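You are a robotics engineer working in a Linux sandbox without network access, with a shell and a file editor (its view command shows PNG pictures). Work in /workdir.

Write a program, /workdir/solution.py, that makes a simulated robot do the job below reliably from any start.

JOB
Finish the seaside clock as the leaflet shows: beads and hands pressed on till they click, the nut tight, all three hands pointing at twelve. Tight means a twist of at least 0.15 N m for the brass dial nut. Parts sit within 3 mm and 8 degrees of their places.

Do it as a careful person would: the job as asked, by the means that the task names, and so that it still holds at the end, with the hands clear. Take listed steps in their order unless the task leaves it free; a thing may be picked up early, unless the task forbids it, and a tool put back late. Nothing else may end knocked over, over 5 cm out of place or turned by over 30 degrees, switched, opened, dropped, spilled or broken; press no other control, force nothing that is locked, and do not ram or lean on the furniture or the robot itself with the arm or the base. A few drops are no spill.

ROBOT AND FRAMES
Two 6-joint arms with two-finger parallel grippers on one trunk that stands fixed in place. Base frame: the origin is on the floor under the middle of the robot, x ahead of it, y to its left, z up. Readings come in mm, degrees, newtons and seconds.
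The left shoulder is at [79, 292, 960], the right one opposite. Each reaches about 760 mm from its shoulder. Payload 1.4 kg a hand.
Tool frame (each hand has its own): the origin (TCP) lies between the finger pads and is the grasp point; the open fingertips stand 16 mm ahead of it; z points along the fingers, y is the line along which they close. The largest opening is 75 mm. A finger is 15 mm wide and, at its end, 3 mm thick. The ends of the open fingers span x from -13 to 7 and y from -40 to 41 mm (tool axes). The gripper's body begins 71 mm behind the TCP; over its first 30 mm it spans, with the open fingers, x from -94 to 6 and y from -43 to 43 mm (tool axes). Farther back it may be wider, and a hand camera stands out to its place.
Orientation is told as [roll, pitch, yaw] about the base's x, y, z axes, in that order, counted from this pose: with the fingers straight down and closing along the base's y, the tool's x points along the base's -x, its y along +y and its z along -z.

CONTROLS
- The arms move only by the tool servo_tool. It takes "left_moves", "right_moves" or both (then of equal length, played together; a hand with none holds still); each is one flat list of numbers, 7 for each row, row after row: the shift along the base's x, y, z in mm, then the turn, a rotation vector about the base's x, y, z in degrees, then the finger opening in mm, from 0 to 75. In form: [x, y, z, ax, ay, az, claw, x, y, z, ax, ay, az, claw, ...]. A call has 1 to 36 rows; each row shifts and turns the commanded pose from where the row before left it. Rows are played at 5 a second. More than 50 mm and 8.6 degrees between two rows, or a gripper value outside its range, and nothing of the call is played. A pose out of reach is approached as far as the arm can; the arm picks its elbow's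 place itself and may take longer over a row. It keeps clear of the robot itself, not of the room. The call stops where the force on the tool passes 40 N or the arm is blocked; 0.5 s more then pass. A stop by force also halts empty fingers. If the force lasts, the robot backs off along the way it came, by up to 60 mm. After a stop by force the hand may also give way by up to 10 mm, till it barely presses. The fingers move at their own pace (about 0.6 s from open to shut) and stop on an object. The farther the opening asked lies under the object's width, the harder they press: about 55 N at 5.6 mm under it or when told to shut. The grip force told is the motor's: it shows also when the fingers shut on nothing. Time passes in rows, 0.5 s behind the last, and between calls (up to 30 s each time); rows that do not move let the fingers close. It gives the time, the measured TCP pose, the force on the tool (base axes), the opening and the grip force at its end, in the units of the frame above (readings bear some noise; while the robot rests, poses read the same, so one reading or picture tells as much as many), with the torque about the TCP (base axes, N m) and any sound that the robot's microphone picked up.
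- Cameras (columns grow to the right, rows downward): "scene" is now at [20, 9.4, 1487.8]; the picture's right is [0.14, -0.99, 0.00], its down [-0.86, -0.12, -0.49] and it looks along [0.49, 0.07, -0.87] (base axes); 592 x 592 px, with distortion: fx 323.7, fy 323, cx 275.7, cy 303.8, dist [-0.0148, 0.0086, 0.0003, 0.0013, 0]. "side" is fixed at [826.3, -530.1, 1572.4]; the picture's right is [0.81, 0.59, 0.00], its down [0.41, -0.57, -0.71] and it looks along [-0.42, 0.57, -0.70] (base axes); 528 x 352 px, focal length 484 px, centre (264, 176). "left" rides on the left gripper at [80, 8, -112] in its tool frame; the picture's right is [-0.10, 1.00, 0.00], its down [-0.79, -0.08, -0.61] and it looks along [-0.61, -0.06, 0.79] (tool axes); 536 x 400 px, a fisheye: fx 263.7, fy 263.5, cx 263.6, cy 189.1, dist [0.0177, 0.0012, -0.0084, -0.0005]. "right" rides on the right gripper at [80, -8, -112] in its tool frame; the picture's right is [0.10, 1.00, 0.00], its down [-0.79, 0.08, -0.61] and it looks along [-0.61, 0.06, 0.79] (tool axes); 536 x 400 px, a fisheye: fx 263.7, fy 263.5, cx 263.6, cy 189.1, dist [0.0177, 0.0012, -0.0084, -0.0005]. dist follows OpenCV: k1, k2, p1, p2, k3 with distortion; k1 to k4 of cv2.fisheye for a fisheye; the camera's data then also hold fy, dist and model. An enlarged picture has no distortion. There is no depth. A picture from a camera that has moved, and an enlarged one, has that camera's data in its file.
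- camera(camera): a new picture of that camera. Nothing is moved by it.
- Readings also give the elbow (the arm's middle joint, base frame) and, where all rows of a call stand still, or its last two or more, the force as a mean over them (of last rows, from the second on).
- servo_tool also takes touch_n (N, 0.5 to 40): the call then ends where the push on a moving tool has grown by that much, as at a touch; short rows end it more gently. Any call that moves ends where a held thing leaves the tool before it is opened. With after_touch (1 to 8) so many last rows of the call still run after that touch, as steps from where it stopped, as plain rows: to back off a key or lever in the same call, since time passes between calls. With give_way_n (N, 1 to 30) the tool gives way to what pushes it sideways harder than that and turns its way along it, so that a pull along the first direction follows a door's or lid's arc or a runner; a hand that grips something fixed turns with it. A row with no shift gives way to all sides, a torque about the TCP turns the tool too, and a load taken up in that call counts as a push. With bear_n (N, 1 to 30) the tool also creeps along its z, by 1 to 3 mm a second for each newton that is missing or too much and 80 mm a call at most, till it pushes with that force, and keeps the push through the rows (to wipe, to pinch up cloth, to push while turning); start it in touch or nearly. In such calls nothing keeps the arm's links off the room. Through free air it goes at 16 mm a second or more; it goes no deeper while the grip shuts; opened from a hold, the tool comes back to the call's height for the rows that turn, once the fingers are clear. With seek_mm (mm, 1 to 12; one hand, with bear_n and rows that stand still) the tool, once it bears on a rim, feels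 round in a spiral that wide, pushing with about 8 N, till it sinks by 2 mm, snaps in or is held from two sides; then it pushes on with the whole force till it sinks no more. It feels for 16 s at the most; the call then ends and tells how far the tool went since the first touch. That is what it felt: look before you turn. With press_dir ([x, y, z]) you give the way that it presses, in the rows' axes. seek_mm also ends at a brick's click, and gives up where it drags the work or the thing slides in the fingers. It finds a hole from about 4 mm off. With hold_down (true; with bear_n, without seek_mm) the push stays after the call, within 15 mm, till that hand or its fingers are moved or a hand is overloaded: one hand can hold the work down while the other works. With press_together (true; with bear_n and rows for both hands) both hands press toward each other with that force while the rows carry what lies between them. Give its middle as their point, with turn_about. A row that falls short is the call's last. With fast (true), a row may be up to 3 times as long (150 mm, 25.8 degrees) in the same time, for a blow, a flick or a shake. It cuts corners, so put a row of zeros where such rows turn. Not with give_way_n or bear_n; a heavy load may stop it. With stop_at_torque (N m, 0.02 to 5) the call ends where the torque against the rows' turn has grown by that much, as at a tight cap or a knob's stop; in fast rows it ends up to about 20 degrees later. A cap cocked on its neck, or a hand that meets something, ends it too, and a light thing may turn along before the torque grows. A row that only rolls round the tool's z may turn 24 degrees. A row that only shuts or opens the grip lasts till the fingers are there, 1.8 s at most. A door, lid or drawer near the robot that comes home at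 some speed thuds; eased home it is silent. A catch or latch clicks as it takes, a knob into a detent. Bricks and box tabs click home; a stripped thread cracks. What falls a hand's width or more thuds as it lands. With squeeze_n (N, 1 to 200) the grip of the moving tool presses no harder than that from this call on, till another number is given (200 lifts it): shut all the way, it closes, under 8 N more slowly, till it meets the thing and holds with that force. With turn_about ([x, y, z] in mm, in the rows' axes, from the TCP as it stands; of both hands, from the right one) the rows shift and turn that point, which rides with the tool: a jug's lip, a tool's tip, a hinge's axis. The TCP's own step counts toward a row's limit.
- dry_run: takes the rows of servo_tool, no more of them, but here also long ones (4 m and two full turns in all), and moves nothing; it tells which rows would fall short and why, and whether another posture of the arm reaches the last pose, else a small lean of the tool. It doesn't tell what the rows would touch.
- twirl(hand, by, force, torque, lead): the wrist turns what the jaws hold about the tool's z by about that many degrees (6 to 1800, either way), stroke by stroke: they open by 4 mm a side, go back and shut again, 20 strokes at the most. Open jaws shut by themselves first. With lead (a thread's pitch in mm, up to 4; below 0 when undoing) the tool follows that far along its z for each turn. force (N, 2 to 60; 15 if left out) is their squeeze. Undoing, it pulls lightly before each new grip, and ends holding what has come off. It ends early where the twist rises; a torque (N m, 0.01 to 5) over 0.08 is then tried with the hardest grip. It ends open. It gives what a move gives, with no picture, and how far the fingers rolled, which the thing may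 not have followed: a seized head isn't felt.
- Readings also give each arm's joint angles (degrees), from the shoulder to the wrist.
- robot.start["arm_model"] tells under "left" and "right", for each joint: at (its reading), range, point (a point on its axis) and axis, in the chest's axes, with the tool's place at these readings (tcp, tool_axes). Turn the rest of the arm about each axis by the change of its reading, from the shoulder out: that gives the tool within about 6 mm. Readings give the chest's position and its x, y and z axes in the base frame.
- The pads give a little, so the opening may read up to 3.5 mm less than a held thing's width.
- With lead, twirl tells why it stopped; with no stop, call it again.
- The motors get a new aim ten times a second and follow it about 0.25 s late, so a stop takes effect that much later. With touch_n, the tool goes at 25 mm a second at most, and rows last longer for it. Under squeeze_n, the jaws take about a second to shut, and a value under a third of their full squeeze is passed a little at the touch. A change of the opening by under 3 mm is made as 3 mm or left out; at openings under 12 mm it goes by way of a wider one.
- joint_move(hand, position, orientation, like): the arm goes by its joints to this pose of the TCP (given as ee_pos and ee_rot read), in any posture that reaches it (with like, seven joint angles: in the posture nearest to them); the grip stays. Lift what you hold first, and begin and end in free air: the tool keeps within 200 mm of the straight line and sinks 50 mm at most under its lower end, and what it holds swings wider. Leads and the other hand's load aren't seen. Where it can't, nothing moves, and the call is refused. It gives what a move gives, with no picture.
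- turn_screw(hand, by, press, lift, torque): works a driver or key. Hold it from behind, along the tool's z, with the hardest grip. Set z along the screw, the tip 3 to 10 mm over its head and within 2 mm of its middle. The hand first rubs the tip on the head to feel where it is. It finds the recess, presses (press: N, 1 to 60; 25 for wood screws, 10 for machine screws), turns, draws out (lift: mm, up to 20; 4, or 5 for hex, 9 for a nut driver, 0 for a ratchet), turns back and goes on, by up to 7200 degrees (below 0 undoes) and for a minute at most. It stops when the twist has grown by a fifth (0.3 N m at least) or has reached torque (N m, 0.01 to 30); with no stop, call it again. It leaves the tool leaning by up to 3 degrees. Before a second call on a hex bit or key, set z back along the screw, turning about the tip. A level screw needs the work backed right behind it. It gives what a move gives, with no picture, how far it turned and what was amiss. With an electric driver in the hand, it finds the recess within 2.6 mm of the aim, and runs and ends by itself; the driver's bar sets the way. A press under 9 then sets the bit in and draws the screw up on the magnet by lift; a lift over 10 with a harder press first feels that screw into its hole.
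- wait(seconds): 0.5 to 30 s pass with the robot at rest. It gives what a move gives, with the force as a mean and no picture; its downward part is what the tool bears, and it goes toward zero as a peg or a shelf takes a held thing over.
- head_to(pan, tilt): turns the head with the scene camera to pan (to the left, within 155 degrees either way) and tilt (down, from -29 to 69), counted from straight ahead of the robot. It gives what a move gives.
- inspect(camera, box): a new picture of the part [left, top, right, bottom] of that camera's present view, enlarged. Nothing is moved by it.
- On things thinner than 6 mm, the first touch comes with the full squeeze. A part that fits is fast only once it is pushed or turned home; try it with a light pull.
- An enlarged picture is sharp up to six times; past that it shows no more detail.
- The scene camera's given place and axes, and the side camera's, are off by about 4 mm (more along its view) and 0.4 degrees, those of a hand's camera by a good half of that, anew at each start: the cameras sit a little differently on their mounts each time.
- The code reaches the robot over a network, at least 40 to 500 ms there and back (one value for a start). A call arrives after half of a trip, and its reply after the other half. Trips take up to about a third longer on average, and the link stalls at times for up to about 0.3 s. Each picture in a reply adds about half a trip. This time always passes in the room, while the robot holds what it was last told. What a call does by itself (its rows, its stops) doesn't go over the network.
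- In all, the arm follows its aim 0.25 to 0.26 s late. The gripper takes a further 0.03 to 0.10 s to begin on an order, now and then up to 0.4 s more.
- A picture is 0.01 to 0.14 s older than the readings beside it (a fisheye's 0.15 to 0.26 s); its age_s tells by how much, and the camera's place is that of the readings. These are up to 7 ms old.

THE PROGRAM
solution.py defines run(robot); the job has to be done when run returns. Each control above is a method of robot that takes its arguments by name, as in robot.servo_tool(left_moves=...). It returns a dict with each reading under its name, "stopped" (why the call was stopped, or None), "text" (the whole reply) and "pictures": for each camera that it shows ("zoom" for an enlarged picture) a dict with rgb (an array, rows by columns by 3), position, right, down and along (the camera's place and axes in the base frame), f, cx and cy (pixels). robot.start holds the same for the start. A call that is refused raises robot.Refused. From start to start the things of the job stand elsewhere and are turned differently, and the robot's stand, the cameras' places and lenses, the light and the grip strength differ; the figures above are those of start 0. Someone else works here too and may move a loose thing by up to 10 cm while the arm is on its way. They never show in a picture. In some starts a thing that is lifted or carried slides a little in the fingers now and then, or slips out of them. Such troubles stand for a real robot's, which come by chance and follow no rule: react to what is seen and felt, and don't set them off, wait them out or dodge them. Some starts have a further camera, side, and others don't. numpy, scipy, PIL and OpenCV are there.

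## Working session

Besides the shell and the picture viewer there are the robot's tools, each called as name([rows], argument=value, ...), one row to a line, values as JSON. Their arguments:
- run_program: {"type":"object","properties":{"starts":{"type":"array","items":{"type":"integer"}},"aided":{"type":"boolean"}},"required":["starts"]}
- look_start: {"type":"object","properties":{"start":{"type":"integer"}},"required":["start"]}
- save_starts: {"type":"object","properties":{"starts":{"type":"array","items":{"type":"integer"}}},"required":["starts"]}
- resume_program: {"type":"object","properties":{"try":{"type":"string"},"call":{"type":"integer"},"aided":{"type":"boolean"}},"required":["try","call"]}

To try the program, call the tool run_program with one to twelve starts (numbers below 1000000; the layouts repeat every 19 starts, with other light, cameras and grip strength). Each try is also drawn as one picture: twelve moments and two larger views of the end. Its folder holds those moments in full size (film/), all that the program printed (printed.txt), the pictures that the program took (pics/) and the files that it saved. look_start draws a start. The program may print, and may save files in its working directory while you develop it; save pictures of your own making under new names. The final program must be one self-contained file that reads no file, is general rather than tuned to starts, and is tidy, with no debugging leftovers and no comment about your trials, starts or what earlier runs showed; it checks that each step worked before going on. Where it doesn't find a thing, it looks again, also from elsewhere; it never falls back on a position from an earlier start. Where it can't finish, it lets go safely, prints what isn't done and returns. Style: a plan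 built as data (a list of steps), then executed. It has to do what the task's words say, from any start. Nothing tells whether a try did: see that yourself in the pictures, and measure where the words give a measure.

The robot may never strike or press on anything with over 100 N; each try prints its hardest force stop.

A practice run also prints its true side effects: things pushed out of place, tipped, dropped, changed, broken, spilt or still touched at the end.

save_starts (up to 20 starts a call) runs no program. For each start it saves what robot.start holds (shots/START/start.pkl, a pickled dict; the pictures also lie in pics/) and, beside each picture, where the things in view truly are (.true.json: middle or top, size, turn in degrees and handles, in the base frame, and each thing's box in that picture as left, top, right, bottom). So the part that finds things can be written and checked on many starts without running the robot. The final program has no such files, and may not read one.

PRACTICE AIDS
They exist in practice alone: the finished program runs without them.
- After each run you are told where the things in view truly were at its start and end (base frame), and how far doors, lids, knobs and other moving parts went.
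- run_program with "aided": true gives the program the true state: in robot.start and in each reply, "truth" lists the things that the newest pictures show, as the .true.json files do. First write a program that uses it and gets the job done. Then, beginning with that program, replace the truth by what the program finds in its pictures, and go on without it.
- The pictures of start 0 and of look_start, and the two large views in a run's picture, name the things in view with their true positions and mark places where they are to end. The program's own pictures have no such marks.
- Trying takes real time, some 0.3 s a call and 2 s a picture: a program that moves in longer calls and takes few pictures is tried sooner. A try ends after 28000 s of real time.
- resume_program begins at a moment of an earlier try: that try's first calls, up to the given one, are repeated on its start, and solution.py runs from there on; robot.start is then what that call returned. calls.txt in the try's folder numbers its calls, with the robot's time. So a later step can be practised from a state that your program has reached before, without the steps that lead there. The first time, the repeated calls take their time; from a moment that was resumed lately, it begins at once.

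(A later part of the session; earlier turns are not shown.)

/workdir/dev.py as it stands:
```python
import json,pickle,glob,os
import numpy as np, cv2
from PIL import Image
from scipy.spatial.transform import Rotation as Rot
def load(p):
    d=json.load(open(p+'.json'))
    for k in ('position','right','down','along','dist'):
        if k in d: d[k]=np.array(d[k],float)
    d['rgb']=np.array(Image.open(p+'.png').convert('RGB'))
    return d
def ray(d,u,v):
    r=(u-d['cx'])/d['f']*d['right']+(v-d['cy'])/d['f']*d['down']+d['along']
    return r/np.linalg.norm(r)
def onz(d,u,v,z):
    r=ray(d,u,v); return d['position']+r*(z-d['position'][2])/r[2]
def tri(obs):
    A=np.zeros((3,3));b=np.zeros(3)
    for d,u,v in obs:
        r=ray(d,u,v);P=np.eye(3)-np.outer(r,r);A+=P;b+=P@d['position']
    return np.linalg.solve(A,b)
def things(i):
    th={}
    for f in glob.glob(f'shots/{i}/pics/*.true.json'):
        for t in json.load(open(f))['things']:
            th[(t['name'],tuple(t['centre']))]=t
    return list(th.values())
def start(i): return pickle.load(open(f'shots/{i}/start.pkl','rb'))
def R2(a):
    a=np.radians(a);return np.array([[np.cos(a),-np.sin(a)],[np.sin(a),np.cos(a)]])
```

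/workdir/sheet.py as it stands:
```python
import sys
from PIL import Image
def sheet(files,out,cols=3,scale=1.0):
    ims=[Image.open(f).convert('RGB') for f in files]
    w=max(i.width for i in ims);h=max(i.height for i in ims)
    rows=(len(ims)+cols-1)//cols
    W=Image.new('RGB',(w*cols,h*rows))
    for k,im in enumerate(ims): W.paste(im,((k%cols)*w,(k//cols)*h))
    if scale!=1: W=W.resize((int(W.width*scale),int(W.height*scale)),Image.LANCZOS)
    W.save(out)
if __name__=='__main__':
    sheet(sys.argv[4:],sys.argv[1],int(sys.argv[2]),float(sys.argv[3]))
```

run_program(starts=[0])

```text
start 0: the program ran to its end; ended at 73 s after 75 calls; force stops 0; side effects: none; picture: runs/003_start0/film.png
truly, at the start (base frame, mm): white dial collar middle [273.0, 404.0, 761.0], turned -82.0 degrees; red flower bead middle [407.0, -160.0, 757.0], turned -82.0 degrees; pink flower bead middle [355.0, -27.0, 757.0], turned -65.0 degrees; white flower bead middle [456.0, -44.0, 757.0], turned -82.0 degrees; yellow flower bead middle [302.0, -253.0, 746.0], turned 39.0 degrees; white flower bead middle [392.0, -53.0, 757.0], turned -82.0 degrees; pink flower bead middle [505.0, -87.0, 757.0], turned -175.0 degrees; yellow flower bead middle [522.0, -8.0, 757.0], turned 152.0 degrees; pink flower bead middle [385.0, -119.0, 757.0], turned 171.0 degrees; white flower bead middle [319.0, -129.0, 757.0], turned -80.0 degrees; yellow flower bead middle [286.0, -76.0, 757.0], turned 147.0 degrees; white flower bead middle [451.0, -212.0, 746.0], turned 70.0 degrees; pink flower bead middle [385.0, 0.0, 757.0], turned -82.0 degrees; brass dial nut middle [257.0, 253.0, 755.0], turned 163.0 degrees; hour hand middle [382.0, 444.0, 762.0], turned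 -82.0 degrees; minute hand middle [402.0, 381.0, 762.0], turned -82.0 degrees
truly, at the end (base frame, mm): white dial collar middle [273.0, 404.0, 761.0], turned -82.0 degrees; red flower bead middle [407.0, -160.0, 757.0], turned -82.0 degrees; pink flower bead middle [355.0, -27.0, 757.0], turned -65.0 degrees; white flower bead middle [456.0, -44.0, 757.0], turned -82.0 degrees; yellow flower bead middle [302.0, -253.0, 746.0], turned 39.0 degrees; white flower bead middle [392.0, -53.0, 757.0], turned -82.0 degrees; pink flower bead middle [505.0, -87.0, 757.0], turned -175.0 degrees; yellow flower bead middle [522.0, -8.0, 757.0], turned 152.0 degrees; pink flower bead middle [385.0, -119.0, 757.0], turned 171.0 degrees; white flower bead middle [319.0, -129.0, 757.0], turned -80.0 degrees; yellow flower bead middle [286.0, -76.0, 757.0], turned 147.0 degrees; white flower bead middle [451.0, -212.0, 746.0], turned 70.0 degrees; pink flower bead middle [385.0, 0.0, 757.0], turned -82.0 degrees; brass dial nut middle [257.0, 253.0, 755.0], turned 163.0 degrees; hour hand middle [382.0, 444.0, 762.0], turned -82.0 degrees; minute hand middle [402.0, 381.0, 762.0], turned -82.0 degrees
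] [0.0, 0.5, -23.4] F [-1.4, 0.6, -1.5] T [0.0, -0.03, -0.04] g 74.9 0.0 q [23.0, 38.2, 0.0, 75.9, 66.3, 90.0, -0.4] None []
[0, 0, 1] 46.8 [415.3, 149.9, 883.2] [0.0, 0.5, -23.4] F [-1.3, 1.0, -1.6] T [-0.03, -0.03, -0.03] g 74.9 0.1 q [23.0, 38.2, 0.0, 75.6, 66.6, 90.0, -0.4] None []
[0, 0, 1] 47.8 [415.3, 149.7, 884.5] [0.0, 0.5, -23.4] F [-0.9, 1.9, -0.9] T [-0.03, -0.04, -0.04] g 74.9 0.1 q [23.0, 38.2, 0.0, 75.4, 66.9, 90.0, -0.4] None []
[0, 0, -1] 48.8 [415.7, 149.4, 884.4] [0.0, 0.4, -23.4] F [1.9, -0.3, -0.1] T [-0.02, 0.03, -0.05] g 74.9 0.0 q [23.0, 38.2, 0.0, 75.4, 66.8, 90.0, -0.4] None []
[0, 0, -1] 49.8 [416.1, 149.7, 884.1] [0.0, 0.4, -23.4] F [0.0, -0.6, -0.5] T [0.0, 0.02, -0.01] g 74.9 0.0 q [22.9, 38.3, 0.0, 75.4, 66.7, 90.0, -0.4] None []
[0, 0, -1] 50.8 [416.5, 149.2, 883.8] [0.0, 0.1, -23.4] F [2.8, -1.1, 1.5] T [0.03, 0.02, -0.05] g 74.9 0.1 q [23.0, 38.2, 0.0, 75.4, 66.5, 90.0, -0.4] None []
[0, 0, -1] 51.7 [416.8, 149.0, 883.5] [0.0, 0.1, -23.4] F [2.0, -0.6, 0.9] T [0.01, 0.0, 0.02] g 74.9 0.1 q [23.0, 38.3, 0.0, 75.4, 66.3, 90.0, -0.4] None []
[0, 0, -1] 52.7 [416.5, 149.9, 881.2] [0.0, 0.1, -23.4] F [4.8, -1.6, 0.9] T [-0.01, 0.07, 0.01] g 74.9 0.0 q [22.9, 38.3, 0.0, 76.0, 65.9, 90.0, -0.4] None []
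[0, 0, -1] 53.7 [416.0, 149.8, 879.0] [0.0, 0.2, -23.4] F [3.2, -0.5, 0.2] T [-0.01, 0.03, -0.03] g 74.9 0.0 q [23.0, 38.3, 0.0, 76.5, 65.5, 90.0, -0.4] None []
[0, 0, -1] 54.7 [416.5, 149.5, 878.8] [0.0, 0.1, -23.4] F [2.1, -0.8, 0.2] T [0.0, 0.01, -0.01] g 74.9 0.0 q [23.0, 38.3, 0.0, 76.5, 65.3, 90.0, -0.4] None []
[0, 0, -1] 55.7 [417.1, 149.5, 878.2] [0.0, -0.1, -23.4] F [1.9, -0.7, 0.3] T [-0.01, 0.05, -0.02] g 74.9 0.0 q [22.9, 38.3, 0.0, 76.5, 65.1, 90.0, -0.4] None []
   err [0.  0.2 4.5] [-0.2 -0.7 -0.2]
   err [0.2 0.2 0.1] [ 0.   0.1 -0.1]
   err [0.4 0.5 0.2] [ 0.   0.1 -0. ]
B 59.3 [413.1, 150.9, 838.8] [0.0, -25.1, -22.8] F [3.3, -1.0, -0.8] T [0.01, 0.02, 0.01] g 18.2 0.0 q [22.9, 19.3, 0.0, 116.4, 19.1, 90.0, 0.1] None []
   err [-0.5 -1.9 -2.2] [ 0.1 -0.   0. ]
   err [-0.2  0.5 -1.7] [0.3 0.3 0.2]
C 63.0 [337.4, 140.2, 815.7] [-0.2, -25.4, -22.9] F [1.7, 1.0, 0.1] T [-0.02, 0.05, -0.02] g 18.2 0.1 q [30.6, 10.7, 0.0, 134.8, 9.3, 93.1, 7.0] None []
   err [ 0.8 -1.7  0.5] [0.1 0.4 0. ]
   err [3.2 3.3 2.3] [ 0.3 -0.6  0.6]
   err [-2.8 -0.7 -1.9] [-0.1  0.5 -0. ]
 70.2 [332.8, -99.3, 901.9] [-0.6, -40.1, 90.4] F [-0.6, -1.6, 0.3] T [-0.06, 0.02, 0.0] g 0.0 38.6 q [25.1, 4.7, 0.0, 121.5, 33.8, 54.5, -58.7] None []
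```

```bash
cd /workdir; head -52 runs/003_start0/printed.txt | cut -c1-150 | sed 's/ T .*q / q /'; p=runs/003_start0/pics; ls $p/*.png | xargs -n1 basename | tr '\n' ' '; python3 sheet.py pics/a.png 3 1 $(ls $p/*.png | grep -v 000_ | head -9); python3 sheet.py pics/b.png 2 1 $(ls $p/*.png | grep -v 000_ | tail -4)
```

```text
   err [ 3.4 -2.2 -3.8] [ 0.1 -0.  -0.5]
   err [-0.5 -0.2  1.1] [-0.1  0.  -0. ]
   err [-2.3  1.  -0.5] [0.1 0.3 0.1]
A 4.3 [415.8, 150.4, 879.5] [0.0, -0.3, -22.9] F [-3.9, 2.2, -0.9] q [22.8, 37.6, 0.0, 77.4, 64.7, 90.0, -0.1] None []
zero 6.2 [415.8, 150.4, 879.5] [0.0, -0.3, -22.9] F [-3.8, 1.8, -0.5] q [22.8, 37.6, 0.0, 77.4, 64.7, 90.0, -0.1] No
zero 7.2 [415.8, 150.4, 879.5] [0.0, -0.3, -22.9] F [-3.8, 2.6, -1.2] q [22.8, 37.6, 0.0, 77.4, 64.7, 90.0, -0.1] None
zero 8.2 [415.8, 150.4, 879.5] [0.0, -0.3, -22.9] F [-4.2, 2.1, -0.6] q [22.8, 37.6, 0.0, 77.4, 64.7, 90.0, -0.1] No
[1, 0, 0] 9.2 [417.3, 150.1, 879.5] [0.0, -0.4, -23.0] F [-6.2, 3.2, -1.5] q [22.8, 37.9, 0.0, 76.8, 64.9, 90.0, -0.1
[1, 0, 0] 10.2 [418.5, 149.8, 880.1] [0.1, -0.5, -23.0] F [-4.8, 2.1, -0.6] q [22.8, 38.1, 0.0, 76.4, 65.0, 90.0, -0
[1, 0, 0] 11.2 [420.9, 149.9, 879.4] [0.1, -0.5, -22.9] F [-2.0, 0.0, 0.5] q [22.6, 38.6, 0.0, 75.7, 65.2, 90.1, -0.
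[1, 0, 0] 12.1 [421.5, 149.4, 879.3] [0.1, -0.4, -23.0] F [-6.1, 2.8, -0.1] q [22.7, 38.9, 0.0, 75.2, 65.5, 90.1, -0.
[1, 0, 0] 13.1 [422.8, 149.5, 878.7] [0.1, -0.3, -23.1] F [-5.1, 2.2, -1.0] q [22.6, 39.3, 0.0, 74.8, 65.6, 90.1, -0
[1, 0, 0] 14.1 [424.4, 148.4, 879.0] [0.1, -0.4, -23.1] F [-4.5, 1.4, -1.0] q [22.6, 39.7, 0.0, 74.1, 65.8, 90.1, -0.4
[1, 0, 0] 15.1 [426.2, 148.4, 878.8] [0.1, -0.4, -23.0] F [-8.2, 2.9, -0.8] q [22.5, 40.1, 0.0, 73.5, 66.1, 90.1, -0
[1, 0, 0] 16.1 [427.6, 148.2, 879.2] [0.1, -0.5, -23.1] F [-5.0, 1.4, -1.1] q [22.5, 40.4, 0.0, 72.8, 66.3, 90.1, -0
[-1, 0, 0] 17.0 [427.9, 147.9, 879.3] [0.1, -0.6, -23.1] F [-1.5, -0.6, 1.1] q [22.6, 40.4, 0.0, 72.8, 66.3, 90.1, -0.
[-1, 0, 0] 18.0 [426.0, 147.3, 877.8] [0.1, -0.2, -23.2] F [1.7, -0.4, 0.2] q [22.7, 40.4, 0.0, 73.1, 66.2, 90.1, -0.5
[-1, 0, 0] 19.0 [424.1, 147.9, 876.1] [0.1, 0.2, -23.3] F [5.4, -2.1, 0.2] q [22.8, 40.4, 0.0, 73.7, 66.2, 90.1, -0.5]
[-1, 0, 0] 20.0 [422.8, 148.2, 874.1] [0.0, 0.4, -23.3] F [6.9, -3.4, -0.1] q [22.8, 40.4, 0.0, 74.2, 65.8, 90.0, -0.
[-1, 0, 0] 21.0 [420.5, 149.5, 872.0] [0.0, 0.8, -23.3] F [4.0, -2.3, -0.4] q [22.8, 40.3, 0.0, 74.9, 65.6, 90.1, -0.
[-1, 0, 0] 22.0 [419.1, 149.4, 872.8] [0.0, 0.8, -23.3] F [8.0, -3.0, -0.8] q [22.8, 39.9, 0.0, 75.3, 65.5, 90.0, -0.
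[-1, 0, 0] 23.0 [417.6, 150.0, 872.4] [0.0, 0.8, -23.3] F [5.1, -1.3, -0.2] q [22.8, 39.6, 0.0, 76.0, 65.3, 90.0, -0.5
[-1, 0, 0] 24.0 [416.6, 150.6, 872.3] [0.0, 0.8, -23.3] F [4.6, -0.8, 0.9] q [22.8, 39.3, 0.0, 76.5, 65.0, 90.0, -0.5
[0, 1, 0] 25.0 [416.2, 151.2, 872.9] [0.0, 0.8, -23.3] F [5.2, -1.2, 0.8] q [22.8, 39.1, 0.0, 76.7, 65.0, 90.1, -0.5] N
[0, 1, 0] 26.0 [416.0, 152.0, 872.8] [0.0, 0.8, -23.2] F [4.7, -2.3, 0.3] q [22.6, 39.0, 0.0, 76.8, 64.9, 90.1, -0.5] N
[0, 1, 0] 27.0 [415.8, 152.8, 872.3] [0.0, 0.8, -23.2] F [3.4, -2.2, 0.5] q [22.6, 38.9, 0.0, 77.0, 64.9, 90.1, -0.6]
[0, 1, 0] 28.0 [415.3, 153.7, 872.0] [0.1, 0.8, -23.2] F [4.5, -1.7, 1.1] q [22.5, 38.7, 0.0, 77.4, 64.6, 90.1, -0.7]
[0, 1, 0] 29.0 [415.5, 154.6, 872.2] [0.1, 0.8, -23.2] F [4.6, -2.7, -0.1] q [22.4, 38.7, 0.0, 77.4, 64.7, 90.1, -0.9] 
[0, 1, 0] 30.0 [415.8, 156.5, 871.8] [0.1, 0.8, -23.2] F [3.7, -1.6, 0.4] q [22.1, 38.6, 0.0, 77.7, 64.5, 90.1, -1.1] N
[0, 1, 0] 30.9 [415.7, 158.0, 872.8] [0.1, 0.7, -23.3] F [2.8, -1.5, 0.5] q [22.0, 38.4, 0.0, 77.9, 64.5, 90.1, -1.3]
[0, 1, 0] 31.9 [416.0, 159.0, 872.8] [0.1, 0.7, -23.3] F [4.9, -3.0, -0.4] q [21.8, 38.3, 0.0, 78.0, 64.4, 90.1, -1.5]
[0, -1, 0] 33.0 [415.6, 158.7, 872.7] [0.1, 0.8, -23.3] F [3.5, -1.1, -0.1] q [21.9, 38.3, 0.0, 78.0, 64.5, 90.1, -1.
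[0, -1, 0] 33.9 [415.3, 157.6, 872.6] [0.0, 0.8, -23.5] F [1.8, -0.4, -0.3] q [22.0, 38.3, 0.0, 78.0, 64.5, 90.1, -1
[0, -1, 0] 34.9 [415.2, 157.4, 872.6] [0.0, 0.8, -23.5] F [1.9, 0.3, -0.6] q [22.1, 38.3, 0.0, 78.0, 64.5, 90.1, -1.
[0, -1, 0] 35.9 [414.7, 156.8, 872.7] [0.0, 0.8, -23.5] F [0.4, 0.3, 0.1] q [22.2, 38.3, 0.0, 78.0, 64.5, 90.1, -1.3] 
[0, -1, 0] 36.9 [415.5, 155.8, 873.3] [0.0, 0.6, -23.4] F [-2.1, 0.9, -1.7] q [22.3, 38.3, 0.0, 77.8, 64.5, 90.1, -
[0, -1, 0] 37.9 [415.3, 155.0, 873.4] [0.0, 0.6, -23.4] F [1.5, 0.6, -0.7] q [22.3, 38.3, 0.0, 77.8, 64.5, 90.1, -1.1
[0, -1, 0] 38.9 [415.2, 153.3, 873.8] [0.0, 0.5, -23.4] F [-1.6, 1.9, -0.8] q [22.6, 38.3, 0.0, 77.6, 64.5, 90.1, -0.
[0, -1, 0] 39.9 [415.9, 151.5, 875.2] [0.0, 0.2, -23.4] F [-2.2, 1.1, -0.3] q [22.7, 38.3, 0.0, 77.3, 64.6, 90.0, -
[0, 0, 1] 40.9 [415.6, 150.8, 875.7] [0.0, 0.2, -23.4] F [2.4, -0.9, -1.2] q [22.9, 38.3, 0.0, 77.3, 64.6, 90.0, -0.6
[0, 0, 1] 41.9 [414.8, 150.9, 876.3] [0.0, 0.4, -23.4] F [-1.5, 1.5, -1.2] q [22.9, 38.3, 0.0, 77.1, 65.0, 90.0, -0.5]
[0, 0, 1] 42.8 [415.5, 150.8, 877.9] [0.0, 0.4, -23.4] F [-4.8, 1.8, -1.9] q [22.9, 38.3, 0.0, 76.8, 65.3, 90.0, -0
[0, 0, 1] 43.8 [414.9, 150.6, 878.8] [0.0, 0.5, -23.4] F [-4.2, 2.5, -1.8] q [22.9, 38.3, 0.0, 76.6, 65.6, 90.0, -0.5]
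[0, 0, 1] 44.8 [414.9, 150.7, 879.6] [0.0, 0.5, -23.4] F [-1.6, 2.0, -3.5] q [22.9, 38.2, 0.0, 76.5, 65.8, 90.0, -0.5
[0, 0, 1] 45.8 [415.2, 149.8, 882.2] [0.0, 0.5, -23.4] F [-1.4, 0.6, -1.5] q [23.0, 38.2, 0.0, 75.9, 66.3, 90.0, -0.4
[0, 0, 1] 46.8 [415.3, 149.9, 883.2] [0.0, 0.5, -23.4] F [-1.3, 1.0, -1.6] q [23.0, 38.2, 0.0, 75.6, 66.6, 90.0, -0
[0, 0, 1] 47.8 [415.3, 149.7, 884.5] [0.0, 0.5, -23.4] F [-0.9, 1.9, -0.9] q [23.0, 38.2, 0.0, 75.4, 66.9, 90.0, -0
[0, 0, -1] 48.8 [415.7, 149.4, 884.4] [0.0, 0.4, -23.4] F [1.9, -0.3, -0.1] q [23.0, 38.2, 0.0, 75.4, 66.8, 90.0, -0
[0, 0, -1] 49.8 [416.1, 149.7, 884.1] [0.0, 0.4, -23.4] F [0.0, -0.6, -0.5] q [22.9, 38.3, 0.0, 75.4, 66.7, 90.0, -0.4
[0, 0, -1] 50.8 [416.5, 149.2, 883.8] [0.0, 0.1, -23.4] F [2.8, -1.1, 1.5] q [23.0, 38.2, 0.0, 75.4, 66.5, 90.0, -0.4
[0, 0, -1] 51.7 [416.8, 149.0, 883.5] [0.0, 0.1, -23.4] F [2.0, -0.6, 0.9] q [23.0, 38.3, 0.0, 75.4, 66.3, 90.0, -0.4] 
[0, 0, -1] 52.7 [416.5, 149.9, 881.2] [0.0, 0.1, -23.4] F [4.8, -1.6, 0.9] q [22.9, 38.3, 0.0, 76.0, 65.9, 90.0, -0.4
000_left.png 000_right.png 000_scene.png 000_side.png 004_left.png 005_zoom.png 070_left.png 071_zoom.png 072_zoom.png 076_left.png 077_zoom.png 082_right.png 083_zoom.png 084_scene.png 085_side.png 086_zoom.png 087_zoom.png 
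```

View /workdir/pics/a.png

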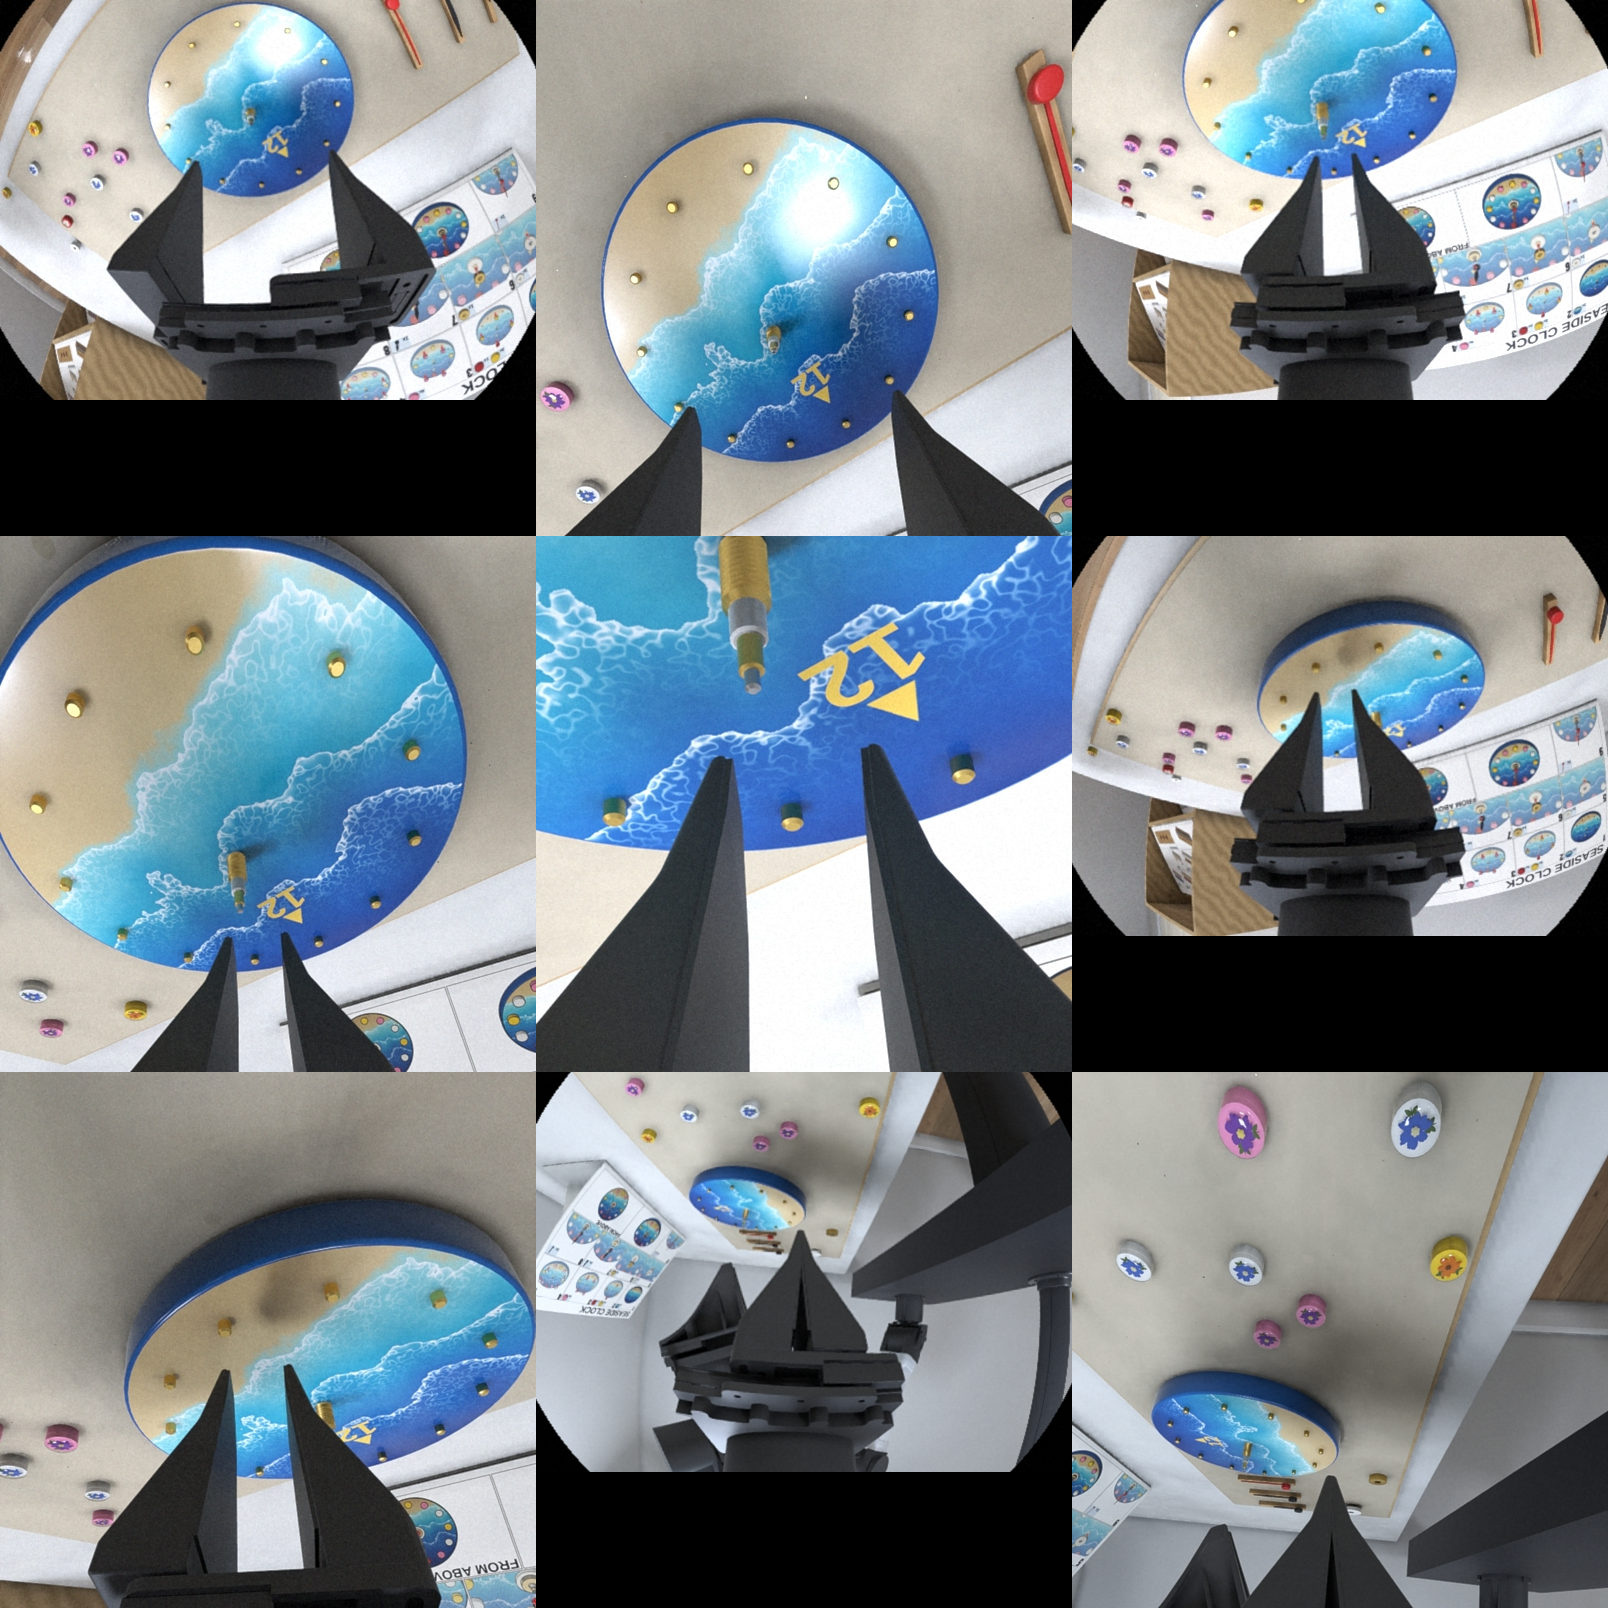

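View /workdir/pics/b.png

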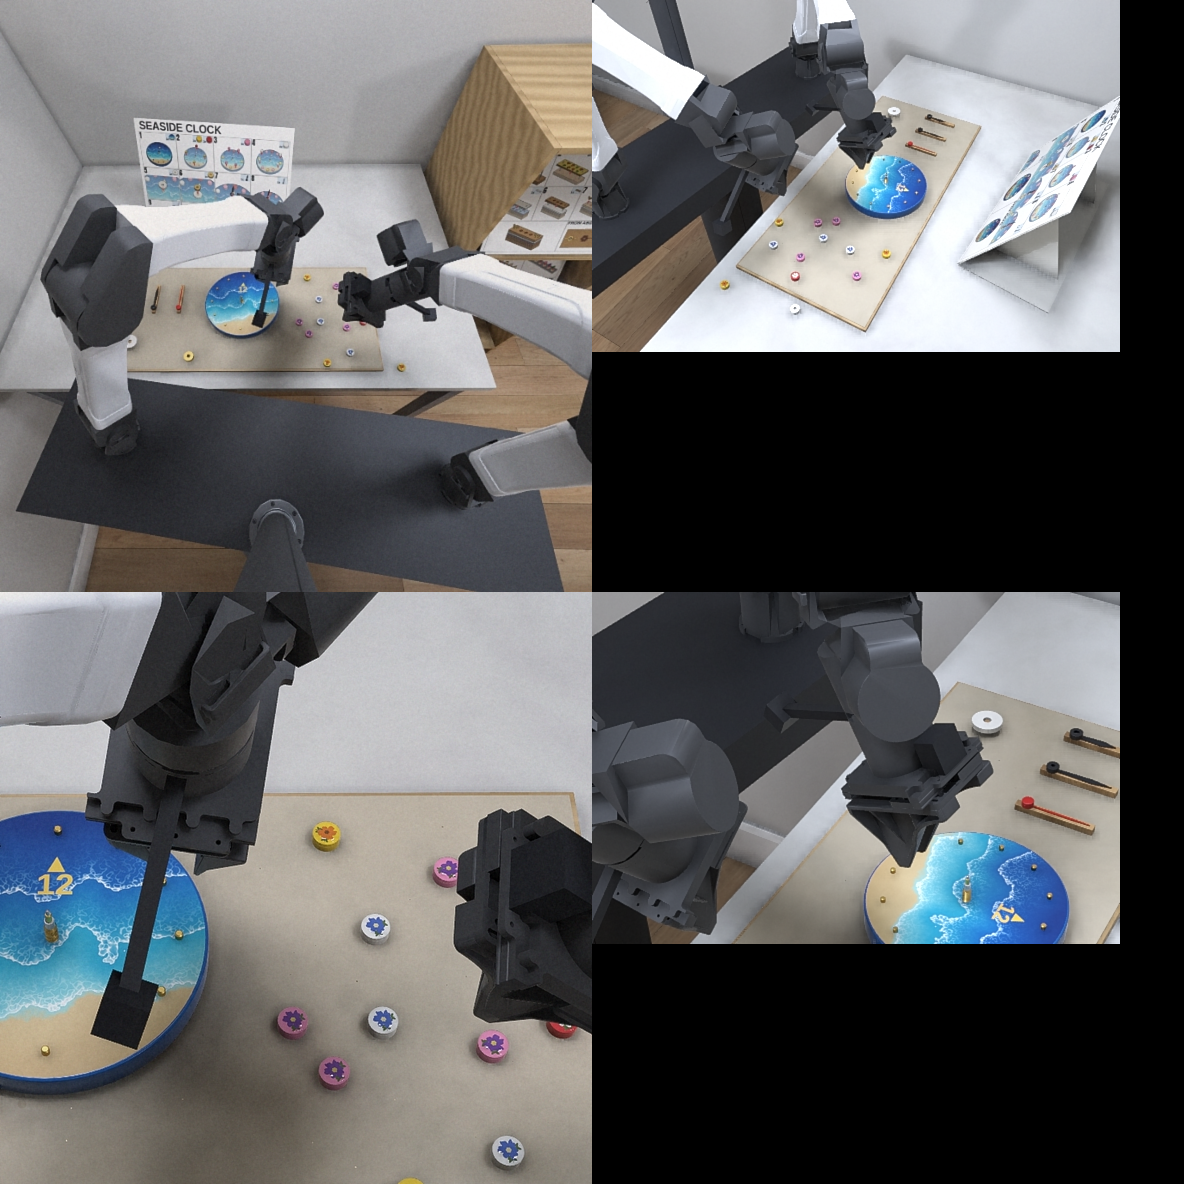

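```bash
cd /workdir; for n in 004_left 005_zoom 070_left 071_zoom 072_zoom 077_zoom; do cat runs/003_start0/pics/$n.json; echo; done
```

```text
{"position": [344.4, 187.4, 991.1], "right": [0.4769, 0.8789, 0.0018], "down": [0.6908, -0.3761, 0.6175], "along": [0.5434, -0.2933, -0.7866], "f": 263.7, "cx": 263.6, "cy": 189.1, "fy": 263.5, "dist": [0.0177, 0.0012, -0.0084, -0.0005], "model": "fisheye", "age_s": 0.221}
{"position": [344.4, 187.4, 991.1], "right": [0.4769, 0.8789, 0.0018], "down": [0.6908, -0.3761, 0.6175], "along": [0.5434, -0.2933, -0.7866], "f": 390.7, "cx": 256.8, "cy": 449.7, "age_s": 0.212}
{"position": [305.3, 203.0, 906.9], "right": [0.4663, 0.8836, 0.0413], "down": [0.3873, -0.2458, 0.8886], "along": [0.7953, -0.3984, -0.4569], "f": 263.7, "cx": 263.6, "cy": 189.1, "fy": 263.5, "dist": [0.0177, 0.0012, -0.0084, -0.0005], "model": "fisheye", "age_s": 0.23}
{"position": [305.3, 203.0, 906.9], "right": [0.4663, 0.8836, 0.0413], "down": [0.3873, -0.2458, 0.8886], "along": [0.7953, -0.3984, -0.4569], "f": 390.7, "cx": 256.8, "cy": 449.7, "age_s": 0.225}
{"position": [305.3, 203.0, 906.9], "right": [0.4663, 0.8836, 0.0413], "down": [0.3873, -0.2458, 0.8886], "along": [0.7953, -0.3984, -0.4569], "f": 1042.4, "cx": 262.0, "cy": 351.9, "age_s": 0.224}
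{"position": [229.5, 192.9, 882.9], "right": [0.4695, 0.882, 0.0403], "down": [0.3821, -0.2441, 0.8913], "along": [0.796, -0.403, -0.4517], "f": 434.5, "cx": 257.1, "cy": 351.9, "age_s": 0.231}
```

```bash
cd /workdir; cat >> dev.py <<'E'
def und(d,u,v):
    K=np.array([[d['f'],0,d['cx']],[0,d.get('fy',d['f']),d['cy']],[0,0,1]])
    p=cv2.undistortPoints(np.array([[[u,v]]],float),K,d['dist'])[0,0]
    return p[0]*d['f']+d['cx'],p[1]*d['f']+d['cy']
def board(i):
    t={x['name']:x for x in things(i%19)}
    a=t['hour hand']['yaw']+90
    return np.array(t['minute hand']['centre'][:2])-R2(a)@(R2(-8)@(np.array([402,381])-[413.5,151.4])),a
def proj(d,P):
    M=np.array([d['right'],d['down'],d['along']]);X=(np.atleast_2d(P)-d['position'])@M.T
    K=np.array([[d['f'],0,d['cx']],[0,d.get('fy',d['f']),d['cy']],[0,0,1]])
    return cv2.projectPoints(X,np.zeros(3),np.zeros(3),K,d.get('dist',np.zeros(5)))[0][:,0]
E
python3 - <<'E'
from dev import *
out=[]
for i in (0,5,7,12,16,18):
    d=load(f'shots/{i}/pics/000_scene'); o,a=board(i)
    xs=np.arange(520,-300,-2.);ys=np.arange(750,-750,-2.)
    X,Y=np.meshgrid(xs,ys,indexing='ij')
    P=np.stack([X.ravel(),Y.ravel()],1)@R2(a).T+o
    uv=proj(d,np.c_[P,np.full(len(P),745.)]).reshape(len(xs),len(ys),2).astype(np.float32)
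    im=cv2.remap(d['rgb'],uv[...,0],uv[...,1],cv2.INTER_LINEAR)
    for x in range(-200,501,100): cv2.line(im,(0,(520-x)//2),(12,(520-x)//2),(255,0,0)); cv2.putText(im,str(x),(14,(520-x)//2+4),0,.35,(255,0,0))
    for y in range(-700,701,100): cv2.line(im,((750-y)//2,0),((750-y)//2,12),(255,0,0)); cv2.putText(im,str(y),((750-y)//2-12,24),0,.35,(255,0,0))
    out.append(im)
Image.fromarray(np.vstack([np.hstack(out[k:k+2]) for k in (0,2,4)])).save('pics/a.png')
E
```

```text
(no output)
```

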